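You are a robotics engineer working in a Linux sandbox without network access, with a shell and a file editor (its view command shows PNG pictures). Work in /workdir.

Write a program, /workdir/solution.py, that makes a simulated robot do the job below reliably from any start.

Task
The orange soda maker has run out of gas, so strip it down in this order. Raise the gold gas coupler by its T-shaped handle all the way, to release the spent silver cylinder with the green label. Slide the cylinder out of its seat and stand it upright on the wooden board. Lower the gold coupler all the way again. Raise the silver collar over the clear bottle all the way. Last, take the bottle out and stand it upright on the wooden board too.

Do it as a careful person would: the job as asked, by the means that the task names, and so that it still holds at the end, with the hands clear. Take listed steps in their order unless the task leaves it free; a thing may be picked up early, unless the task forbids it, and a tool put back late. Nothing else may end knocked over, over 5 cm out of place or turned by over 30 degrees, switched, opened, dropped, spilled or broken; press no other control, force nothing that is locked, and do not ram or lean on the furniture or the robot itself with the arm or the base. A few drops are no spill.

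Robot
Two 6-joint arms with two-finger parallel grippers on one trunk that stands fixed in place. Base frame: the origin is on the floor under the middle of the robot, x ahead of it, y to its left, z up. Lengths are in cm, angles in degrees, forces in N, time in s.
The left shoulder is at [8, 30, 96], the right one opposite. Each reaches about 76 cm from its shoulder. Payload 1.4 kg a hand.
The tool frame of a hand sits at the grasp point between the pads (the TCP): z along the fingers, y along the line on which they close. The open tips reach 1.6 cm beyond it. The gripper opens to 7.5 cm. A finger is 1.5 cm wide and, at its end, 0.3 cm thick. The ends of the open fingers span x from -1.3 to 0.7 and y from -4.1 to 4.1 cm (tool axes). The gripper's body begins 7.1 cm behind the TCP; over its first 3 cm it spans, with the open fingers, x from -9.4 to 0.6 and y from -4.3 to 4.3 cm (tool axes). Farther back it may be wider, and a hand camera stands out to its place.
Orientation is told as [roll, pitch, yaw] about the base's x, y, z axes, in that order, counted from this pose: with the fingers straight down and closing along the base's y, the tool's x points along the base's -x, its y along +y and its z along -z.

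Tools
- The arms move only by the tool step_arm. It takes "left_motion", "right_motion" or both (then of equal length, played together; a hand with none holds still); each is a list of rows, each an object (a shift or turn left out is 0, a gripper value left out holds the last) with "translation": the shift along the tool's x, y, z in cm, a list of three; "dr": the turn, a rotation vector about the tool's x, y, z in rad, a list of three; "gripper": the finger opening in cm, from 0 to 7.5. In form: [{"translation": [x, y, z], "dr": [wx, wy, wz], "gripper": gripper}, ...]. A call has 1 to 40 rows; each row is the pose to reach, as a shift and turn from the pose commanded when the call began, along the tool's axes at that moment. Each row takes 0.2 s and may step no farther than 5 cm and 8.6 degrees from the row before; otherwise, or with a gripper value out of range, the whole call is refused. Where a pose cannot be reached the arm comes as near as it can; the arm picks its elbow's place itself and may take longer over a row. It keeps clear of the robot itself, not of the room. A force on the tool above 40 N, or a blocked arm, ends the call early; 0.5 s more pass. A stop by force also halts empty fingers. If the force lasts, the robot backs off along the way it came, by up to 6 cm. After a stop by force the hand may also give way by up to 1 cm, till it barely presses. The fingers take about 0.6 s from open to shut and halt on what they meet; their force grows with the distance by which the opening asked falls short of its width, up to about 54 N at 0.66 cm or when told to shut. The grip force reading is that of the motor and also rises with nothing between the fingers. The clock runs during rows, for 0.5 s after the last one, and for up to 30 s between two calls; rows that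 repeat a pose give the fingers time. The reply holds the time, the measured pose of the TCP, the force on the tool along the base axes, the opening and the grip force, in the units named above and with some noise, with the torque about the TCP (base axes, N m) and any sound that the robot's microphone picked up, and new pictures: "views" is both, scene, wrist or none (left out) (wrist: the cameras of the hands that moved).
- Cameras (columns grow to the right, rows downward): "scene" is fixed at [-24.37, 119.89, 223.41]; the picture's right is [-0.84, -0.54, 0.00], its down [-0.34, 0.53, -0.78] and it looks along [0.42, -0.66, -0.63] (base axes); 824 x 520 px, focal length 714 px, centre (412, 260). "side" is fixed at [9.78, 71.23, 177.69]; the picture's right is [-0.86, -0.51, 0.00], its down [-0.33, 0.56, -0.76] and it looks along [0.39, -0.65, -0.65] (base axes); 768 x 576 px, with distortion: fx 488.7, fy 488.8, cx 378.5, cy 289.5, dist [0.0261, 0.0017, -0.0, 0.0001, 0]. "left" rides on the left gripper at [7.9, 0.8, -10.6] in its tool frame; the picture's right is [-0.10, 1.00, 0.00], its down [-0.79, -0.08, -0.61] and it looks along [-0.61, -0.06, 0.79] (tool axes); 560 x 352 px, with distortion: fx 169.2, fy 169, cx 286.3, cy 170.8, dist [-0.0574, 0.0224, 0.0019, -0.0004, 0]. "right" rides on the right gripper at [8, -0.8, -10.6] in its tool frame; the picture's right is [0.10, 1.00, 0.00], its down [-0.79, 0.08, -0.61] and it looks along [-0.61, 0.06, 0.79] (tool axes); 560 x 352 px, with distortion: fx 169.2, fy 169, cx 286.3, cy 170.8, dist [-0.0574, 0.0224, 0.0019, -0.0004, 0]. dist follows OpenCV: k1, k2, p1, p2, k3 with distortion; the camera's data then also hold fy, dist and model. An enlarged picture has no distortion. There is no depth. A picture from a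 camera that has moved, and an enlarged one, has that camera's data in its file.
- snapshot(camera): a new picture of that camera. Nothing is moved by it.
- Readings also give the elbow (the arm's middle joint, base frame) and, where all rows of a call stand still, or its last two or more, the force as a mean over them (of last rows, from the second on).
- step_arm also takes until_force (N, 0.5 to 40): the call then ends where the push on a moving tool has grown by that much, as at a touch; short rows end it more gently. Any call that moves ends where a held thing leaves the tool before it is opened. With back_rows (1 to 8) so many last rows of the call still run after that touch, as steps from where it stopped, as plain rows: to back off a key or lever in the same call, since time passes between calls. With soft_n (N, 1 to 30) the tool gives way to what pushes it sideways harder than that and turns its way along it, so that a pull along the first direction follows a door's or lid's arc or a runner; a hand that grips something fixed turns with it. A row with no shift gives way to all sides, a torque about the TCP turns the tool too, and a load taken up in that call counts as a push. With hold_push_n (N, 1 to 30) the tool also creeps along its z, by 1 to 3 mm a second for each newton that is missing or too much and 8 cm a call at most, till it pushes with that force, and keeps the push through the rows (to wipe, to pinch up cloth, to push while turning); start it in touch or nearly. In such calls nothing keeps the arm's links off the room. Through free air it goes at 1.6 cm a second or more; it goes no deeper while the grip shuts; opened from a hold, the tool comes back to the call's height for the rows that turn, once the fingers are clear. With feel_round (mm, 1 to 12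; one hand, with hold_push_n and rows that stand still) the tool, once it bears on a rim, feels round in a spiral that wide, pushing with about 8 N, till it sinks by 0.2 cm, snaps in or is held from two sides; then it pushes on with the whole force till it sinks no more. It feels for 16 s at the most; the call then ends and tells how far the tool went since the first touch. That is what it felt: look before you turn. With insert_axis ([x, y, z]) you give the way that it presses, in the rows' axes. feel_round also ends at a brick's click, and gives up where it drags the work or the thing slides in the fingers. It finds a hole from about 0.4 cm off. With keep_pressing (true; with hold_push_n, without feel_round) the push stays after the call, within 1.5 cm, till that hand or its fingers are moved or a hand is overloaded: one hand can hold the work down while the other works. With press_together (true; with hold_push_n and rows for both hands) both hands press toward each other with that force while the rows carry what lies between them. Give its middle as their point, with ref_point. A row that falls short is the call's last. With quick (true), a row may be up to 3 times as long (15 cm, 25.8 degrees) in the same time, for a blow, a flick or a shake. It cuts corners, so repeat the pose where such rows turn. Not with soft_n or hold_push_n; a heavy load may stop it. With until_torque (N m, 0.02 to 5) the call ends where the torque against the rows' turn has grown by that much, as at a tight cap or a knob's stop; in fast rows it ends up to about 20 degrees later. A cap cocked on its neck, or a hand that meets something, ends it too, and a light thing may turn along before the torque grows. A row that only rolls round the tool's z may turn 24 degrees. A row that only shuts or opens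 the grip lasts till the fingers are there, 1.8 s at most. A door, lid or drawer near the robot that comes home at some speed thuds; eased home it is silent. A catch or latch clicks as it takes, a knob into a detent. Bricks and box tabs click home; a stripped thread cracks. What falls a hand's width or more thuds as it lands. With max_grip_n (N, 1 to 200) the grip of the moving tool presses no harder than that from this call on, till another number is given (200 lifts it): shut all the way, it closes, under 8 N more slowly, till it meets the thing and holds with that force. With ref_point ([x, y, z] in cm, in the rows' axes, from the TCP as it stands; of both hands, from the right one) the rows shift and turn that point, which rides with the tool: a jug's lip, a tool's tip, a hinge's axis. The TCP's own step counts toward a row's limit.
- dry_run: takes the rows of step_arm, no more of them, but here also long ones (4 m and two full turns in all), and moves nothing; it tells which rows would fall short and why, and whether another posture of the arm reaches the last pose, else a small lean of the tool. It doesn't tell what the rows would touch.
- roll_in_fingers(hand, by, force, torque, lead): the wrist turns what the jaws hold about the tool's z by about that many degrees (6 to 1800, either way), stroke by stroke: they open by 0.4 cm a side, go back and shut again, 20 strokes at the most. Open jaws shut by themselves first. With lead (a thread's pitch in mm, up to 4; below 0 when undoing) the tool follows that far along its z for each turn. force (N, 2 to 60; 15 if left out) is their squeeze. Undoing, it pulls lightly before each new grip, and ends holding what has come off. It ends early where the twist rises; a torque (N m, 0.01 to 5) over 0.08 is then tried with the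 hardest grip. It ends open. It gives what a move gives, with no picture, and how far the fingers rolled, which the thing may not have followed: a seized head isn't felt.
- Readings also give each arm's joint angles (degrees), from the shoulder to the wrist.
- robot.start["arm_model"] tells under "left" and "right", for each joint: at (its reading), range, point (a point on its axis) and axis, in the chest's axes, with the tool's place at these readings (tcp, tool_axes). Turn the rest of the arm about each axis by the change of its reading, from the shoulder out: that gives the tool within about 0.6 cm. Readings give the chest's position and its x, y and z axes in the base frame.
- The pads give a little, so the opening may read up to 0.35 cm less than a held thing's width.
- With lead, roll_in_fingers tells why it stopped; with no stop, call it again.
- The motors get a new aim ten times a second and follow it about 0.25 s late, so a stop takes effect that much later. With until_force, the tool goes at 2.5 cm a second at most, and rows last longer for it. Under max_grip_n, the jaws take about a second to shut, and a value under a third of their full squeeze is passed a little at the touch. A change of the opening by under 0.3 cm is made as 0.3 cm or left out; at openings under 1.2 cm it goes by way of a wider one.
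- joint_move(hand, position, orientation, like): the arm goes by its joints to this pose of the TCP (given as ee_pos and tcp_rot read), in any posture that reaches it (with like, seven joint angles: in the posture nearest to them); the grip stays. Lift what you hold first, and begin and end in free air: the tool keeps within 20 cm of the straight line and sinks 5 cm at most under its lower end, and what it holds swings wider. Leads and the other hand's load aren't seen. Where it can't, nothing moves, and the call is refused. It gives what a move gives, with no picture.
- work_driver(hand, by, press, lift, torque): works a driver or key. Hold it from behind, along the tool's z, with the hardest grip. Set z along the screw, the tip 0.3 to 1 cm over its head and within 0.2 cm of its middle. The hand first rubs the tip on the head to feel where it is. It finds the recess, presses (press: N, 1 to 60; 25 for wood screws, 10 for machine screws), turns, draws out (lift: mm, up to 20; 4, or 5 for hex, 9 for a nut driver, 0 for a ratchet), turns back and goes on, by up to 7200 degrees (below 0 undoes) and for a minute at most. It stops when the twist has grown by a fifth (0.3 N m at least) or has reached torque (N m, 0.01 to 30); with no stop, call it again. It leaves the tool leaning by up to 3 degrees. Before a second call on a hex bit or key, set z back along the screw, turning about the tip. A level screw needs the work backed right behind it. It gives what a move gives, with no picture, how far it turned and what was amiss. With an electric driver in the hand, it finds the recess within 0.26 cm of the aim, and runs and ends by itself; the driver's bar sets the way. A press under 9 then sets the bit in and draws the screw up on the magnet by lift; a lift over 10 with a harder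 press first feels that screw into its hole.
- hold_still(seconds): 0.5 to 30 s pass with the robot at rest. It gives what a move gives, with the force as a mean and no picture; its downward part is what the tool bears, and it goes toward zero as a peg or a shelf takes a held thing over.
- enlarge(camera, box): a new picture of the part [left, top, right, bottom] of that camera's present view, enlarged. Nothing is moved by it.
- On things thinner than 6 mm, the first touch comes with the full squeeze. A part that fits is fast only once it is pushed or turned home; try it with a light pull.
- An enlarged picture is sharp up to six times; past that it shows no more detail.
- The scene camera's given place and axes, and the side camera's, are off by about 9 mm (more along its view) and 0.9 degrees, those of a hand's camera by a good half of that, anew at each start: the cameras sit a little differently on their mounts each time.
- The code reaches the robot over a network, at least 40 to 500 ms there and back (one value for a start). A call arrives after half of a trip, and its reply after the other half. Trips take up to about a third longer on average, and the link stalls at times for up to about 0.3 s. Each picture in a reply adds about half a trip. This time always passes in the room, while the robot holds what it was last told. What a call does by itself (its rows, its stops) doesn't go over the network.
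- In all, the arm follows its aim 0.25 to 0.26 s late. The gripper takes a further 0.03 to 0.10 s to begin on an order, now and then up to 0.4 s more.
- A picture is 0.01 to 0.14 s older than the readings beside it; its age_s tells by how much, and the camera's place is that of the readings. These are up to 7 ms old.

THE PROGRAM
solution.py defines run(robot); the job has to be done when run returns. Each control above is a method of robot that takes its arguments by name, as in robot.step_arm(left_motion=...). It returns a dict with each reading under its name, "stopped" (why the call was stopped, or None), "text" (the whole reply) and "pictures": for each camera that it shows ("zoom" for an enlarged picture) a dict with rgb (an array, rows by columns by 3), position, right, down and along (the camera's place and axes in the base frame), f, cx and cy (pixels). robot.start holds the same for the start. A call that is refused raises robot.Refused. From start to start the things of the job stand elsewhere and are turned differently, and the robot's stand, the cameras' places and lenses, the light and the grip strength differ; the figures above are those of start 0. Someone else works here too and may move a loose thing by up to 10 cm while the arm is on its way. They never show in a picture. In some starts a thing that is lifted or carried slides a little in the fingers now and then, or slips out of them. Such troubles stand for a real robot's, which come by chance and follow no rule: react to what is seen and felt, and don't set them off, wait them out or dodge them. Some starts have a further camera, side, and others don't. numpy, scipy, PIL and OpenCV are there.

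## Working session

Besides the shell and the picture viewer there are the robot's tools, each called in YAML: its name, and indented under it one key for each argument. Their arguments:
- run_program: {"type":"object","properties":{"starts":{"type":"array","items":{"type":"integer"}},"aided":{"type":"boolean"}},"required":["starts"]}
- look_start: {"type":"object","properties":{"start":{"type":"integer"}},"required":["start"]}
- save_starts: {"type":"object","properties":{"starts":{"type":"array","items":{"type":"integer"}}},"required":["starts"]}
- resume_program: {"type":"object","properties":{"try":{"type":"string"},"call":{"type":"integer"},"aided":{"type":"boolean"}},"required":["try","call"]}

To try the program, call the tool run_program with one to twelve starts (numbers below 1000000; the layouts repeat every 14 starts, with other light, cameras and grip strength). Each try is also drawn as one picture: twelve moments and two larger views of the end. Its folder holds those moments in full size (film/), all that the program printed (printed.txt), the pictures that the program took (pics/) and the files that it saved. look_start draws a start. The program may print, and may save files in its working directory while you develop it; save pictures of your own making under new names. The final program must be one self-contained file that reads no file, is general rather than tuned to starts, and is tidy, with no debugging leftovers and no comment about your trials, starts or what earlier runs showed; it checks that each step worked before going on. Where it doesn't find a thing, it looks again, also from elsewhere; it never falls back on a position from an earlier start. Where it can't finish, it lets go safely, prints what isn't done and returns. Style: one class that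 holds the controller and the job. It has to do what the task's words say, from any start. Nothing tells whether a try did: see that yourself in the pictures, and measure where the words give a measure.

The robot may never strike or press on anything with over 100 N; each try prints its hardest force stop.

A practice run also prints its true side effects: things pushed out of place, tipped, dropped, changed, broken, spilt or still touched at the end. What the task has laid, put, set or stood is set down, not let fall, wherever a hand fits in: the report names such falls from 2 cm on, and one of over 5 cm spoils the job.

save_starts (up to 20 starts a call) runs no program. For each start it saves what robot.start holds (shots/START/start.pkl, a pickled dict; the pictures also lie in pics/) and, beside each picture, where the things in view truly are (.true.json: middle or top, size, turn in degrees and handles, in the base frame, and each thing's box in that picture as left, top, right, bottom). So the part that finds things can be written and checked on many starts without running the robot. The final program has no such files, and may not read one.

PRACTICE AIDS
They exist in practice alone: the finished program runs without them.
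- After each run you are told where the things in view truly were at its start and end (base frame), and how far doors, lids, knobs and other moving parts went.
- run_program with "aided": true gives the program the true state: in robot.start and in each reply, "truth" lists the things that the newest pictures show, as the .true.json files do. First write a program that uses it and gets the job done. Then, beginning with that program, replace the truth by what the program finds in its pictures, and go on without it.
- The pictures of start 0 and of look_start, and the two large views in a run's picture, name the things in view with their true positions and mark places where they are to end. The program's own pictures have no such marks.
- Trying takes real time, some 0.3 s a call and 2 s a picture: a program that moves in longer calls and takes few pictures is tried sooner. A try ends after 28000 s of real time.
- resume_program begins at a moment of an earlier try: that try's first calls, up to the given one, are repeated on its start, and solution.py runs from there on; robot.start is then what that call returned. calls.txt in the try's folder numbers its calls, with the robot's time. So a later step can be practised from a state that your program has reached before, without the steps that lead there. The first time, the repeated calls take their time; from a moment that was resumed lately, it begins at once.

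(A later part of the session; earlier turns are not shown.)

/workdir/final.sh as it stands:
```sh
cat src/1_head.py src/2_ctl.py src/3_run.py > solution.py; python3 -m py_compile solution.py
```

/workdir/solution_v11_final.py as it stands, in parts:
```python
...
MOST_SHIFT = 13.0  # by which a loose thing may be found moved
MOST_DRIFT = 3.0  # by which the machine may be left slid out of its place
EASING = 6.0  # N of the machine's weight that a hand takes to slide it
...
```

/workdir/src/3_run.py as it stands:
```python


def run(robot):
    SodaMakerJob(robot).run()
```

run_program:
  starts: [2010,2021,2022,2023,2024,2025,2026,2027,2028,2029,2030,2031]

```text
start 2010: the program ran to its end; ended at 534 s after 261 calls; force stops 0; side effects: none; picture: runs/073_start2010/film.png
truly, at the start (base frame, cm): gas coupler middle [60.7, -22.5, 121.3], slid to -0.0 (shut 0.0, open 5.2); gas cylinder middle [63.0, -22.5, 106.2], turned 180.0 degrees; wooden board middle [60.6, 20.7, 92.1], turned -90.0 degrees; soda maker collar middle [63.0, -6.6, 116.6], slid to 4.5 (shut 0.0, open 4.5); soda bottle middle [63.0, -7.8, 103.8], turned 180.0 degrees; milk jug middle [65.3, 47.1, 96.0], turned -80.0 degrees; dish cloth middle [58.2, -58.2, 91.1], its own corners [[48.8, -48.4, 91.1], [48.3, -67.1, 91.1], [67.1, -67.7, 91.1], [67.6, -49.1, 91.1]], 100% lying open; cutlery drawer middle [70.7, 18.0, 77.1], slid to 0.0 (shut 0.0, open 41.0); soda maker middle [63.0, -14.0, 109.5], turned 180.0 degrees; candle drawer middle [70.4, -47.0, 76.9], slid to 0.0 (shut 0.0, open 41.0); ice drawer middle [73.0, -48.0, 95.5], slid to 0.0 (shut 0.0, open 14.0); ice button middle [67.5, -42.0, 113.0], slid to -0.0 (shut 0.0, open 0.2); wrapping drawer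 middle [70.7, 18.0, 61.2], slid to 0.0 (shut 0.0, open 41.0)
truly, at the end (base frame, cm): gas coupler middle [62.4, -19.1, 121.3], slid to -0.0 (shut 0.0, open 5.2); gas cylinder middle [65.9, 23.5, 106.8], turned -170.0 degrees; wooden board middle [60.6, 20.7, 92.1], turned -90.0 degrees; soda maker collar middle [65.5, -3.3, 121.1], slid to 0.01 (shut 0.0, open 4.5); soda bottle middle [58.0, 11.0, 104.4], turned 170.0 degrees
truly, parts that move: gas coupler slides from 0 (shut) to 52 (open) mm: -0 at the start, -0 to 52 on the way, -0 at the end; soda maker collar slides from 0 (shut) to 45 (open) mm: 45 at the start, -0 to 45 on the way, 0.1 at the end; cutlery drawer slides from 0 (shut) to 410 (open) mm: 0 at the start, 0 to 0 on the way, 0 at the end; candle drawer slides from 0 (shut) to 410 (open) mm: 0 at the start, 0 to 0 on the way, 0 at the end; ice drawer slides from 0 (shut) to 140 (open) mm: 0 at the start, 0 to 0 on the way, 0 at the end; ice button slides from 0 (shut) to 2 (open) mm: -0 at the start, -0 to -0 on the way, -0 at the end; wrapping drawer slides from 0 (shut) to 410 (open) mm: 0 at the start, 0 to 0 on the way, 0 at the end; fizz button slides from 0 (shut) to 2 (open) mm: -0 at the start, -0 to -0 on the way, -0 at the end
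Setback: the collar stopped short
The soda maker is stripped down.

start 2021: the program ran to its end; ended at 407 s after 206 calls; force stops 0; side effects: none; picture: runs/073_start2021/film.png
truly, at the start (base frame, cm): gas coupler middle [60.7, -12.5, 121.3], slid to -0.0 (shut 0.0, open 5.2); gas cylinder middle [63.0, -12.5, 106.2], turned 180.0 degrees; wooden board middle [63.3, 30.1, 92.1], turned 87.0 degrees; soda maker collar middle [63.0, 3.4, 116.6], slid to 4.5 (shut 0.0, open 4.5); soda bottle middle [63.0, 2.2, 103.8], turned 180.0 degrees; dish cloth middle [58.2, -48.2, 91.1], its own corners [[48.8, -38.4, 91.1], [48.3, -57.1, 91.1], [67.1, -57.7, 91.1], [67.6, -39.1, 91.1]], 100% lying open; cutlery drawer middle [70.7, 28.0, 77.1], slid to 0.0 (shut 0.0, open 41.0); candle drawer middle [70.4, -37.0, 76.9], slid to 0.0 (shut 0.0, open 41.0); ice drawer middle [73.0, -38.0, 95.5], slid to 0.0 (shut 0.0, open 14.0); ice button middle [67.5, -32.0, 113.0], slid to -0.0 (shut 0.0, open 0.2); milk jug middle [65.3, 57.1, 96.0], turned -80.0 degrees; wrapping drawer middle [70.7, 28.0, 61.2], slid to 0.0 (shut 0.0, open 41.0); soda maker middle [63.0, -4.0, 109.5], turned 180.0 degrees; ice maker middle [84.0, -38.0, 104.5], turned -90.0 degrees
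truly, at the end (base frame, cm): gas coupler middle [61.7, -11.6, 121.3], slid to -0.0 (shut 0.0, open 5.2); gas cylinder middle [66.6, 36.0, 106.8], turned -152.0 degrees; wooden board middle [63.3, 30.1, 92.1], turned 87.0 degrees; soda maker collar middle [62.9, 4.4, 121.1], slid to 0.01 (shut 0.0, open 4.5); soda bottle middle [56.5, 21.3, 104.4], turned -179.0 degrees
truly, parts that move: gas coupler slides from 0 (shut) to 52 (open) mm: -0 at the start, -0 to 52 on the way, -0 at the end; soda maker collar slides from 0 (shut) to 45 (open) mm: 45 at the start, -0 to 45 on the way, 0.1 at the end; cutlery drawer slides from 0 (shut) to 410 (open) mm: 0 at the start, 0 to 0 on the way, 0 at the end; candle drawer slides from 0 (shut) to 410 (open) mm: 0 at the start, 0 to 0 on the way, 0 at the end; ice drawer slides from 0 (shut) to 140 (open) mm: 0 at the start, 0 to 0 on the way, 0 at the end; ice button slides from 0 (shut) to 2 (open) mm: -0 at the start, -0 to -0 on the way, -0 at the end; wrapping drawer slides from 0 (shut) to 410 (open) mm: 0 at the start, 0 to 0 on the way, 0 at the end; fizz button slides from 0 (shut) to 2 (open) mm: -0 at the start, -0 to -0 on the way, -0 at the end
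The soda maker is stripped down.

start 2022: the program ran to its end; ended at 409 s after 210 calls; force stops 2, the hardest at 40 N; side effects: none; picture: runs/073_start2022/film.png
truly, at the start (base frame, cm): gas coupler middle [60.7, -17.5, 121.3], slid to -0.0 (shut 0.0, open 5.2); gas cylinder middle [63.0, -17.5, 106.2], turned 180.0 degrees; wooden board middle [61.6, 24.7, 92.1], turned -177.0 degrees; soda maker collar middle [63.0, -1.6, 116.6], slid to 4.5 (shut 0.0, open 4.5); soda bottle middle [63.0, -2.8, 103.8], turned 180.0 degrees; dish cloth middle [58.2, -53.2, 91.1], its own corners [[48.8, -43.4, 91.1], [48.3, -62.1, 91.1], [67.1, -62.7, 91.1], [67.6, -44.1, 91.1]], 100% lying open; candle drawer middle [70.4, -42.0, 76.9], slid to 0.0 (shut 0.0, open 41.0); ice drawer middle [73.0, -43.0, 95.5], slid to 0.0 (shut 0.0, open 14.0); ice button middle [67.5, -37.0, 113.0], slid to -0.0 (shut 0.0, open 0.2); soda maker middle [63.0, -9.0, 109.5], turned 180.0 degrees; milk jug middle [65.3, 52.1, 96.0], turned -80.0 degrees; cutlery drawer middle [70.7, 23.0, 77.1], slid to 0.0 (shut 0.0, open 41.0)
truly, at the end (base frame, cm): gas coupler middle [60.1, -17.7, 121.3], slid to -0.0 (shut 0.0, open 5.2); gas cylinder middle [68.1, 29.6, 106.8], turned -154.0 degrees; wooden board middle [61.6, 24.7, 92.1], turned -177.0 degrees; soda maker collar middle [62.3, -1.7, 121.1], slid to 0.01 (shut 0.0, open 4.5); soda bottle middle [54.8, 19.7, 104.4], turned 179.0 degrees
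truly, parts that move: gas coupler slides from 0 (shut) to 52 (open) mm: -0 at the start, -0 to 52 on the way, -0 at the end; soda maker collar slides from 0 (shut) to 45 (open) mm: 45 at the start, -0 to 45 on the way, 0.1 at the end; candle drawer slides from 0 (shut) to 410 (open) mm: 0 at the start, 0 to 0 on the way, 0 at the end; ice drawer slides from 0 (shut) to 140 (open) mm: 0 at the start, 0 to 0 on the way, 0 at the end; ice button slides from 0 (shut) to 2 (open) mm: -0 at the start, -0 to -0 on the way, -0 at the end; cutlery drawer slides from 0 (shut) to 410 (open) mm: 0 at the start, 0 to 0 on the way, 0 at the end; fizz button slides from 0 (shut) to 2 (open) mm: -0 at the start, -0 to -0 on the way, -0 at the end; breakfast worktop light switch turns from -9 (shut) to 9 (open) degrees: 9 at the start, 9 to 9 on the way, 9 at the end
The soda maker is stripped down.

start 2023: the program ran to its end; ended at 438 s after 225 calls; force stops 1, the hardest at 40 N; side effects: none; picture: runs/073_start2023/film.png
truly, at the start (base frame, cm): gas coupler middle [60.7, -17.5, 121.3], slid to -0.0 (shut 0.0, open 5.2); gas cylinder middle [63.0, -17.5, 106.2], turned 180.0 degrees; wooden board middle [62.2, 28.1, 92.1], turned 179.0 degrees; soda maker collar middle [63.0, -1.6, 116.6], slid to 4.5 (shut 0.0, open 4.5); soda bottle middle [63.0, -2.8, 103.8], turned 180.0 degrees; dish cloth middle [58.2, -53.2, 91.1], its own corners [[48.8, -43.4, 91.1], [48.3, -62.1, 91.1], [67.1, -62.7, 91.1], [67.6, -44.1, 91.1]], 100% lying open; candle drawer middle [70.4, -42.0, 76.9], slid to 0.0 (shut 0.0, open 41.0); ice drawer middle [73.0, -43.0, 95.5], slid to 0.0 (shut 0.0, open 14.0); ice button middle [67.5, -37.0, 113.0], slid to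 -0.0 (shut 0.0, open 0.2); soda maker middle [63.0, -9.0, 109.5], turned 180.0 degrees; milk jug middle [65.3, 52.1, 96.0], turned -80.0 degrees; cutlery drawer middle [70.7, 23.0, 77.1], slid to 0.0 (shut 0.0, open 41.0)
truly, at the end (base frame, cm): gas coupler middle [60.3, -16.4, 121.3], slid to -0.0 (shut 0.0, open 5.2); gas cylinder middle [68.1, 30.0, 106.8], turned -157.0 degrees; wooden board middle [62.2, 28.1, 92.1], turned 179.0 degrees; soda maker collar middle [62.3, -0.4, 121.1], slid to 0.01 (shut 0.0, open 4.5); soda bottle middle [54.8, 22.1, 104.4], turned 180.0 degrees
truly, parts that move: gas coupler slides from 0 (shut) to 52 (open) mm: -0 at the start, -0 to 52 on the way, -0 at the end; soda maker collar slides from 0 (shut) to 45 (open) mm: 45 at the start, 0 to 45 on the way, 0.1 at the end; candle drawer slides from 0 (shut) to 410 (open) mm: 0 at the start, 0 to 0 on the way, 0 at the end; ice drawer slides from 0 (shut) to 140 (open) mm: 0 at the start, 0 to 0 on the way, 0 at the end; ice button slides from 0 (shut) to 2 (open) mm: -0 at the start, -0 to -0 on the way, -0 at the end; cutlery drawer slides from 0 (shut) to 410 (open) mm: 0 at the start, 0 to 0 on the way, 0 at the end; fizz button slides from 0 (shut) to 2 (open) mm: -0 at the start, -0 to -0 on the way, -0 at the end; froth button slides from 0 (shut) to 2 (open) mm: -0 at the start, -0 to -0 on the way, -0 at the end
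Setback: stopped in row 14 (left hand): the held thing left the tool; the commanded pose is now the measured one
The soda maker is stripped down.

start 2024: the program ran to its end; ended at 382 s after 193 calls; force stops 0; side effects: none; picture: runs/073_start2024/film.png
truly, at the start (base frame, cm): gas coupler middle [60.7, -22.5, 121.3], slid to -0.0 (shut 0.0, open 5.2); gas cylinder middle [63.0, -22.5, 106.2], turned 180.0 degrees; wooden board middle [60.6, 20.7, 92.1], turned -90.0 degrees; soda maker collar middle [63.0, -6.6, 116.6], slid to 4.5 (shut 0.0, open 4.5); soda bottle middle [63.0, -7.8, 103.8], turned 180.0 degrees; milk jug middle [65.3, 47.1, 96.0], turned -80.0 degrees; dish cloth middle [58.2, -58.2, 91.1], its own corners [[48.8, -48.4, 91.1], [48.3, -67.1, 91.1], [67.1, -67.7, 91.1], [67.6, -49.1, 91.1]], 100% lying open; cutlery drawer middle [70.7, 18.0, 77.1], slid to 0.0 (shut 0.0, open 41.0); soda maker middle [63.0, -14.0, 109.5], turned 180.0 degrees; candle drawer middle [70.4, -47.0, 76.9], slid to 0.0 (shut 0.0, open 41.0); ice drawer middle [73.0, -48.0, 95.5], slid to 0.0 (shut 0.0, open 14.0); ice button middle [67.5, -42.0, 113.0], slid to -0.0 (shut 0.0, open 0.2); wrapping drawer middle [70.7, 18.0, 61.2], slid to 0.0 (shut 0.0, open 41.0)
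truly, at the end (base frame, cm): gas coupler middle [60.9, -22.1, 121.3], slid to -0.0 (shut 0.0, open 5.2); gas cylinder middle [65.9, 25.8, 106.8], turned -145.0 degrees; wooden board middle [60.6, 20.7, 92.1], turned -90.0 degrees; soda maker collar middle [63.5, -6.2, 121.1], slid to 0.01 (shut 0.0, open 4.5); soda bottle middle [57.5, 11.2, 104.4], turned 167.0 degrees
truly, parts that move: gas coupler slides from 0 (shut) to 52 (open) mm: -0 at the start, -0 to 52 on the way, -0 at the end; soda maker collar slides from 0 (shut) to 45 (open) mm: 45 at the start, 0 to 45 on the way, 0.1 at the end; cutlery drawer slides from 0 (shut) to 410 (open) mm: 0 at the start, 0 to 0 on the way, 0 at the end; candle drawer slides from 0 (shut) to 410 (open) mm: 0 at the start, 0 to 0 on the way, 0 at the end; ice drawer slides from 0 (shut) to 140 (open) mm: 0 at the start, 0 to 0 on the way, 0 at the end; ice button slides from 0 (shut) to 2 (open) mm: -0 at the start, -0 to -0 on the way, -0 at the end; wrapping drawer slides from 0 (shut) to 410 (open) mm: 0 at the start, 0 to 0 on the way, 0 at the end; fizz button slides from 0 (shut) to 2 (open) mm: -0 at the start, -0 to -0 on the way, -0 at the end
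The soda maker is stripped down.

start 2025: the program ran to its end; ended at 349 s after 195 calls; force stops 0; side effects: none; picture: runs/073_start2025/film.png
truly, at the start (base frame, cm): gas coupler middle [50.7, -17.5, 121.3], slid to -0.0 (shut 0.0, open 5.2); gas cylinder middle [53.0, -17.5, 106.2], turned 180.0 degrees; wooden board middle [52.9, 25.5, 92.1], turned 89.0 degrees; soda maker collar middle [53.0, -1.6, 116.6], slid to 4.5 (shut 0.0, open 4.5); soda bottle middle [53.0, -2.8, 103.8], turned 180.0 degrees; dish cloth middle [48.2, -53.2, 91.1], its own corners [[38.8, -43.4, 91.1], [38.3, -62.1, 91.1], [57.1, -62.7, 91.1], [57.6, -44.1, 91.1]], 100% lying open; cutlery drawer middle [60.7, 23.0, 77.1], slid to 0.0 (shut 0.0, open 41.0); candle drawer middle [60.4, -42.0, 76.9], slid to 0.0 (shut 0.0, open 41.0); milk jug middle [55.3, 52.1, 96.0], turned -80.0 degrees; ice drawer middle [63.0, -43.0, 95.5], slid to 0.0 (shut 0.0, open 14.0); ice button middle [57.5, -37.0, 113.0], slid to -0.0 (shut 0.0, open 0.2); soda maker middle [53.0, -9.0, 109.5], turned 180.0 degrees; wrapping drawer middle [60.7, 23.0, 61.2], slid to 0.0 (shut 0.0, open 41.0); ice maker middle [74.0, -43.0, 104.5], turned -90.0 degrees
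truly, at the end (base frame, cm): gas coupler middle [50.7, -17.7, 121.3], slid to -0.0 (shut 0.0, open 5.2); gas cylinder middle [60.2, 30.5, 106.8], turned -149.0 degrees; wooden board middle [52.9, 25.5, 92.1], turned 89.0 degrees; soda maker collar middle [52.9, -1.8, 121.1], slid to 0.01 (shut 0.0, open 4.5); soda bottle middle [46.8, 15.7, 104.4], turned 172.0 degrees; dish cloth middle [48.2, -53.2, 91.1], its own corners [[38.8, -43.4, 91.1], [38.3, -62.1, 91.1], [57.1, -62.7, 91.1], [57.6, -44.1, 91.1]], 100% lying open; milk jug middle [55.3, 52.1, 96.0], turned -80.0 degrees
truly, parts that move: gas coupler slides from 0 (shut) to 52 (open) mm: -0 at the start, -0 to 52 on the way, -0 at the end; soda maker collar slides from 0 (shut) to 45 (open) mm: 45 at the start, -0 to 45 on the way, 0.1 at the end; cutlery drawer slides from 0 (shut) to 410 (open) mm: 0 at the start, 0 to 0 on the way, 0 at the end; candle drawer slides from 0 (shut) to 410 (open) mm: 0 at the start, 0 to 0 on the way, 0 at the end; ice drawer slides from 0 (shut) to 140 (open) mm: 0 at the start, 0 to 0 on the way, 0 at the end; ice button slides from 0 (shut) to 2 (open) mm: -0 at the start, -0 to -0 on the way, -0 at the end; wrapping drawer slides from 0 (shut) to 410 (open) mm: 0 at the start, 0 to 0 on the way, 0 at the end; fizz button slides from 0 (shut) to 2 (open) mm: -0 at the start, -0 to -0 on the way, -0 at the end
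The soda maker is stripped down.

start 2026: the program ran to its end; ended at 423 s after 212 calls; force stops 3, the hardest at 40 N; side effects: none; picture: runs/073_start2026/film.png
truly, at the start (base frame, cm): gas coupler middle [65.7, -12.5, 121.3], slid to -0.0 (shut 0.0, open 5.2); gas cylinder middle [68.0, -12.5, 106.2], turned 180.0 degrees; wooden board middle [64.1, 28.2, 92.1], turned -88.0 degrees; soda maker collar middle [68.0, 3.4, 116.6], slid to 4.5 (shut 0.0, open 4.5); soda bottle middle [68.0, 2.2, 103.8], turned 180.0 degrees; dish cloth middle [63.2, -48.2, 91.1], its own corners [[53.8, -38.4, 91.1], [53.3, -57.1, 91.1], [72.1, -57.7, 91.1], [72.6, -39.1, 91.1]], 100% lying open; cutlery drawer middle [75.7, 28.0, 77.1], slid to 0.0 (shut 0.0, open 41.0); candle drawer middle [75.4, -37.0, 76.9], slid to 0.0 (shut 0.0, open 41.0); ice drawer middle [78.0, -38.0, 95.5], slid to 0.0 (shut 0.0, open 14.0); ice button middle [72.5, -32.0, 113.0], slid to -0.0 (shut 0.0, open 0.2); milk jug middle [70.3, 57.1, 96.0], turned -80.0 degrees; soda maker middle [68.0, -4.0, 109.5], turned 180.0 degrees
truly, at the end (base frame, cm): gas coupler middle [64.8, -14.2, 121.3], slid to -0.0 (shut 0.0, open 5.2); gas cylinder middle [68.3, 31.8, 106.8], turned -173.0 degrees; wooden board middle [64.1, 28.2, 92.1], turned -88.0 degrees; soda maker collar middle [68.5, 1.5, 121.1], slid to 0.02 (shut 0.0, open 4.5); soda bottle middle [61.4, 18.5, 104.4], turned 175.0 degrees
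truly, parts that move: gas coupler slides from 0 (shut) to 52 (open) mm: -0 at the start, -0 to 52 on the way, -0 at the end; soda maker collar slides from 0 (shut) to 45 (open) mm: 45 at the start, -0 to 45 on the way, 0.2 at the end; cutlery drawer slides from 0 (shut) to 410 (open) mm: 0 at the start, 0 to 0 on the way, 0 at the end; candle drawer slides from 0 (shut) to 410 (open) mm: 0 at the start, 0 to 0 on the way, 0 at the end; ice drawer slides from 0 (shut) to 140 (open) mm: 0 at the start, 0 to 0 on the way, 0 at the end; ice button slides from 0 (shut) to 2 (open) mm: -0 at the start, -0 to -0 on the way, -0 at the end; fizz button slides from 0 (shut) to 2 (open) mm: -0 at the start, -0 to -0 on the way, -0 at the end
The soda maker is stripped down.

start 2027: the program ran to its end; ended at 414 s after 190 calls; force stops 0; side effects: none; picture: runs/073_start2027/film.png
truly, at the start (base frame, cm): gas coupler middle [60.7, -12.5, 121.3], slid to -0.0 (shut 0.0, open 5.2); gas cylinder middle [63.0, -12.5, 106.2], turned 180.0 degrees; wooden board middle [64.9, 28.8, 92.1], turned 94.0 degrees; soda maker collar middle [63.0, 3.4, 116.6], slid to 4.5 (shut 0.0, open 4.5); soda bottle middle [63.0, 2.2, 103.8], turned 180.0 degrees; dish cloth middle [58.2, -48.2, 91.1], its own corners [[48.8, -38.4, 91.1], [48.3, -57.1, 91.1], [67.1, -57.7, 91.1], [67.6, -39.1, 91.1]], 100% lying open; cutlery drawer middle [70.7, 28.0, 77.1], slid to 0.0 (shut 0.0, open 41.0); candle drawer middle [70.4, -37.0, 76.9], slid to 0.0 (shut 0.0, open 41.0); ice drawer middle [73.0, -38.0, 95.5], slid to 0.0 (shut 0.0, open 14.0); ice button middle [67.5, -32.0, 113.0], slid to -0.0 (shut 0.0, open 0.2); milk jug middle [65.3, 57.1, 96.0], turned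 -80.0 degrees; soda maker middle [63.0, -4.0, 109.5], turned 180.0 degrees; wrapping drawer middle [70.7, 28.0, 61.2], slid to 0.0 (shut 0.0, open 41.0); ice maker middle [84.0, -38.0, 104.5], turned -90.0 degrees
truly, at the end (base frame, cm): gas coupler middle [61.4, -12.0, 121.3], slid to -0.0 (shut 0.0, open 5.2); gas cylinder middle [68.8, 35.4, 106.8], turned -157.0 degrees; wooden board middle [64.9, 28.8, 92.1], turned 94.0 degrees; soda maker collar middle [63.8, 4.0, 121.1], slid to 0.01 (shut 0.0, open 4.5); soda bottle middle [59.7, 21.7, 104.4], turned -178.0 degrees
truly, parts that move: gas coupler slides from 0 (shut) to 52 (open) mm: -0 at the start, -0 to 52 on the way, -0 at the end; soda maker collar slides from 0 (shut) to 45 (open) mm: 45 at the start, 0 to 45 on the way, 0.1 at the end; cutlery drawer slides from 0 (shut) to 410 (open) mm: 0 at the start, 0 to 0 on the way, 0 at the end; candle drawer slides from 0 (shut) to 410 (open) mm: 0 at the start, 0 to 0 on the way, 0 at the end; ice drawer slides from 0 (shut) to 140 (open) mm: 0 at the start, 0 to 0 on the way, 0 at the end; ice button slides from 0 (shut) to 2 (open) mm: -0 at the start, -0 to -0 on the way, -0 at the end; wrapping drawer slides from 0 (shut) to 410 (open) mm: 0 at the start, 0 to 0 on the way, 0 at the end; fizz button slides from 0 (shut) to 2 (open) mm: -0 at the start, -0 to -0 on the way, -0 at the end
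The soda maker is stripped down.

start 2028: the program ran to its end; ended at 468 s after 206 calls; force stops 2, the hardest at 40 N; side effects: none; picture: runs/073_start2028/film.png
truly, at the start (base frame, cm): gas coupler middle [60.7, -17.5, 121.3], slid to -0.0 (shut 0.0, open 5.2); gas cylinder middle [63.0, -17.5, 106.2], turned 180.0 degrees; wooden board middle [61.4, 26.2, 92.1], turned 90.0 degrees; soda maker collar middle [63.0, -1.6, 116.6], slid to 4.5 (shut 0.0, open 4.5); soda bottle middle [63.0, -2.8, 103.8], turned 180.0 degrees; dish cloth middle [58.2, -53.2, 91.1], its own corners [[48.8, -43.4, 91.1], [48.3, -62.1, 91.1], [67.1, -62.7, 91.1], [67.6, -44.1, 91.1]], 100% lying open; cutlery drawer middle [70.7, 23.0, 77.1], slid to 0.0 (shut 0.0, open 41.0); candle drawer middle [70.4, -42.0, 76.9], slid to 0.0 (shut 0.0, open 41.0); milk jug middle [65.3, 52.1, 96.0], turned -80.0 degrees; ice drawer middle [73.0, -43.0, 95.5], slid to 0.0 (shut 0.0, open 14.0); ice button middle [67.5, -37.0, 113.0], slid to -0.0 (shut 0.0, open 0.2); soda maker middle [63.0, -9.0, 109.5], turned 180.0 degrees; wrapping drawer middle [70.7, 23.0, 61.2], slid to 0.0 (shut 0.0, open 41.0)
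truly, at the end (base frame, cm): gas coupler middle [60.7, -17.2, 121.3], slid to -0.0 (shut 0.0, open 5.2); gas cylinder middle [66.9, 30.2, 106.8], turned -156.0 degrees; wooden board middle [61.4, 26.2, 92.1], turned 89.0 degrees; soda maker collar middle [62.7, -1.2, 121.1], slid to 0.01 (shut 0.0, open 4.5); soda bottle middle [55.5, 16.6, 104.4], turned 176.0 degrees
truly, parts that move: gas coupler slides from 0 (shut) to 52 (open) mm: -0 at the start, -0 to 52 on the way, -0 at the end; soda maker collar slides from 0 (shut) to 45 (open) mm: 45 at the start, -0 to 45 on the way, 0.1 at the end; cutlery drawer slides from 0 (shut) to 410 (open) mm: 0 at the start, 0 to 0 on the way, 0 at the end; candle drawer slides from 0 (shut) to 410 (open) mm: 0 at the start, 0 to 0 on the way, 0 at the end; ice drawer slides from 0 (shut) to 140 (open) mm: 0 at the start, 0 to 0 on the way, 0 at the end; ice button slides from 0 (shut) to 2 (open) mm: -0 at the start, -0 to -0 on the way, -0 at the end; wrapping drawer slides from 0 (shut) to 410 (open) mm: 0 at the start, 0 to 0 on the way, 0 at the end; fizz button slides from 0 (shut) to 2 (open) mm: -0 at the start, -0 to -0 on the way, -0 at the end
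The soda maker is stripped down.

start 2029: the program ran to its end; ended at 392 s after 206 calls; force stops 0; side effects: none; picture: runs/073_start2029/film.png
truly, at the start (base frame, cm): gas coupler middle [60.7, -17.5, 121.3], slid to -0.0 (shut 0.0, open 5.2); gas cylinder middle [63.0, -17.5, 106.2], turned 180.0 degrees; wooden board middle [65.1, 24.5, 92.1], turned 99.0 degrees; soda maker collar middle [63.0, -1.6, 116.6], slid to 4.5 (shut 0.0, open 4.5); soda bottle middle [63.0, -2.8, 103.8], turned 180.0 degrees; dish cloth middle [58.2, -53.2, 91.1], its own corners [[48.8, -43.4, 91.1], [48.3, -62.1, 91.1], [67.1, -62.7, 91.1], [67.6, -44.1, 91.1]], 100% lying open; cutlery drawer middle [70.7, 23.0, 77.1], slid to 0.0 (shut 0.0, open 41.0); candle drawer middle [70.4, -42.0, 76.9], slid to 0.0 (shut 0.0, open 41.0); milk jug middle [65.3, 52.1, 96.0], turned -80.0 degrees; ice drawer middle [73.0, -43.0, 95.5], slid to 0.0 (shut 0.0, open 14.0); ice button middle [67.5, -37.0, 113.0], slid to -0.0 (shut 0.0, open 0.2); soda maker middle [63.0, -9.0, 109.5], turned 180.0 degrees; wrapping drawer middle [70.7, 23.0, 61.2], slid to 0.0 (shut 0.0, open 41.0)
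truly, at the end (base frame, cm): gas coupler middle [60.3, -18.0, 121.3], slid to -0.0 (shut 0.0, open 5.2); gas cylinder middle [68.0, 29.7, 106.8], turned -157.0 degrees; wooden board middle [65.1, 24.5, 92.1], turned 99.0 degrees; soda maker collar middle [63.2, -2.2, 121.1], slid to 0.01 (shut 0.0, open 4.5); soda bottle middle [60.2, 15.8, 104.4], turned 174.0 degrees
truly, parts that move: gas coupler slides from 0 (shut) to 52 (open) mm: -0 at the start, -0 to 52 on the way, -0 at the end; soda maker collar slides from 0 (shut) to 45 (open) mm: 45 at the start, 0 to 45 on the way, 0.1 at the end; cutlery drawer slides from 0 (shut) to 410 (open) mm: 0 at the start, 0 to 0 on the way, 0 at the end; candle drawer slides from 0 (shut) to 410 (open) mm: 0 at the start, 0 to 0 on the way, 0 at the end; ice drawer slides from 0 (shut) to 140 (open) mm: 0 at the start, 0 to 0 on the way, 0 at the end; ice button slides from 0 (shut) to 2 (open) mm: -0 at the start, -0 to -0 on the way, -0 at the end; wrapping drawer slides from 0 (shut) to 410 (open) mm: 0 at the start, 0 to 0 on the way, 0 at the end; fizz button slides from 0 (shut) to 2 (open) mm: -0 at the start, -0 to -0 on the way, -0 at the end
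The soda maker is stripped down.

start 2030: the program ran to its end; ended at 419 s after 211 calls; force stops 3, the hardest at 40 N; side effects: none; picture: runs/073_start2030/film.png
truly, at the start (base frame, cm): gas coupler middle [60.7, -12.5, 121.3], slid to -0.0 (shut 0.0, open 5.2); gas cylinder middle [63.0, -12.5, 106.2], turned 180.0 degrees; wooden board middle [61.5, 29.6, 92.1], turned 94.0 degrees; soda maker collar middle [63.0, 3.4, 116.6], slid to 4.5 (shut 0.0, open 4.5); soda bottle middle [63.0, 2.2, 103.8], turned 180.0 degrees; dish cloth middle [58.2, -48.2, 91.1], its own corners [[48.8, -38.4, 91.1], [48.3, -57.1, 91.1], [67.1, -57.7, 91.1], [67.6, -39.1, 91.1]], 100% lying open; cutlery drawer middle [70.7, 28.0, 77.1], slid to 0.0 (shut 0.0, open 41.0); candle drawer middle [70.4, -37.0, 76.9], slid to 0.0 (shut 0.0, open 41.0); ice drawer middle [73.0, -38.0, 95.5], slid to 0.0 (shut 0.0, open 14.0); ice button middle [67.5, -32.0, 113.0], slid to -0.0 (shut 0.0, open 0.2); milk jug middle [65.3, 57.1, 96.0], turned -80.0 degrees; soda maker middle [63.0, -4.0, 109.5], turned 180.0 degrees; wrapping drawer middle [70.7, 28.0, 61.2], slid to 0.0 (shut 0.0, open 41.0); ice maker middle [84.0, -38.0, 104.5], turned -90.0 degrees
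truly, at the end (base frame, cm): gas coupler middle [60.6, -12.0, 121.3], slid to -0.0 (shut 0.0, open 5.2); gas cylinder middle [67.4, 33.8, 106.8], turned -161.0 degrees; wooden board middle [61.5, 29.6, 92.1], turned 94.0 degrees; soda maker collar middle [63.1, 3.9, 121.1], slid to 0.01 (shut 0.0, open 4.5); soda bottle middle [56.1, 21.2, 104.4], turned 180.0 degrees
truly, parts that move: gas coupler slides from 0 (shut) to 52 (open) mm: -0 at the start, -0 to 52 on the way, -0 at the end; soda maker collar slides from 0 (shut) to 45 (open) mm: 45 at the start, -0 to 45 on the way, 0.1 at the end; cutlery drawer slides from 0 (shut) to 410 (open) mm: 0 at the start, 0 to 0 on the way, 0 at the end; candle drawer slides from 0 (shut) to 410 (open) mm: 0 at the start, 0 to 0 on the way, 0 at the end; ice drawer slides from 0 (shut) to 140 (open) mm: 0 at the start, 0 to 0 on the way, 0 at the end; ice button slides from 0 (shut) to 2 (open) mm: -0 at the start, -0 to -0 on the way, -0 at the end; wrapping drawer slides from 0 (shut) to 410 (open) mm: 0 at the start, 0 to 0 on the way, 0 at the end; fizz button slides from 0 (shut) to 2 (open) mm: -0 at the start, -0 to -0 on the way, -0 at the end
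The soda maker is stripped down.

start 2031: the program ran to its end; ended at 439 s after 199 calls; force stops 0; side effects: none; picture: runs/073_start2031/film.png
truly, at the start (base frame, cm): gas coupler middle [55.7, -17.5, 121.3], slid to -0.0 (shut 0.0, open 5.2); gas cylinder middle [58.0, -17.5, 106.2], turned 180.0 degrees; wooden board middle [56.6, 26.9, 92.1], turned 179.0 degrees; soda maker collar middle [58.0, -1.6, 116.6], slid to 4.5 (shut 0.0, open 4.5); soda bottle middle [58.0, -2.8, 103.8], turned 180.0 degrees; dish cloth middle [53.2, -53.2, 91.1], its own corners [[43.8, -43.4, 91.1], [43.3, -62.1, 91.1], [62.1, -62.7, 91.1], [62.6, -44.1, 91.1]], 100% lying open; cutlery drawer middle [65.7, 23.0, 77.1], slid to 0.0 (shut 0.0, open 41.0); candle drawer middle [65.4, -42.0, 76.9], slid to 0.0 (shut 0.0, open 41.0); ice drawer middle [68.0, -43.0, 95.5], slid to 0.0 (shut 0.0, open 14.0); soda maker middle [58.0, -9.0, 109.5], turned 180.0 degrees; ice button middle [62.5, -37.0, 113.0], slid to -0.0 (shut 0.0, open 0.2); milk jug middle [60.3, 52.1, 96.0], turned -80.0 degrees; wrapping drawer middle [65.7, 23.0, 61.2], slid to 0.0 (shut 0.0, open 41.0)
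truly, at the end (base frame, cm): gas coupler middle [55.8, -18.0, 121.3], slid to -0.0 (shut 0.0, open 5.2); gas cylinder middle [66.1, 30.7, 106.8], turned -152.0 degrees; wooden board middle [56.6, 26.9, 92.1], turned 179.0 degrees; soda maker collar middle [58.1, -2.0, 121.1], slid to 0.01 (shut 0.0, open 4.5); soda bottle middle [51.9, 21.1, 104.4], turned 180.0 degrees; dish cloth middle [53.2, -53.2, 91.1], its own corners [[43.8, -43.4, 91.1], [43.3, -62.1, 91.1], [62.1, -62.7, 91.1], [62.6, -44.1, 91.1]], 100% lying open
truly, parts that move: gas coupler slides from 0 (shut) to 52 (open) mm: -0 at the start, -0 to 52 on the way, -0 at the end; soda maker collar slides from 0 (shut) to 45 (open) mm: 45 at the start, -0 to 45 on the way, 0.1 at the end; cutlery drawer slides from 0 (shut) to 410 (open) mm: 0 at the start, 0 to 0 on the way, 0 at the end; candle drawer slides from 0 (shut) to 410 (open) mm: 0 at the start, 0 to 0 on the way, 0 at the end; ice drawer slides from 0 (shut) to 140 (open) mm: 0 at the start, 0 to 0 on the way, 0 at the end; ice button slides from 0 (shut) to 2 (open) mm: -0 at the start, -0 to -0 on the way, -0 at the end; wrapping drawer slides from 0 (shut) to 410 (open) mm: 0 at the start, 0 to 0 on the way, 0 at the end; fizz button slides from 0 (shut) to 2 (open) mm: -0 at the start, -0 to -0 on the way, -0 at the end
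The soda maker is stripped down.
```

```bash
cd /workdir && sed -i 's/^MOST_DRIFT = 3.0 /MOST_DRIFT = 2.5 /' src/1_head.py && sh final.sh && diff solution_v11_final.py solution.py; cp solution.py solution_v12_final.py
```

```text
50c50
< MOST_DRIFT = 3.0  # by which the machine may be left slid out of its place
---
> MOST_DRIFT = 2.5  # by which the machine may be left slid out of its place
```

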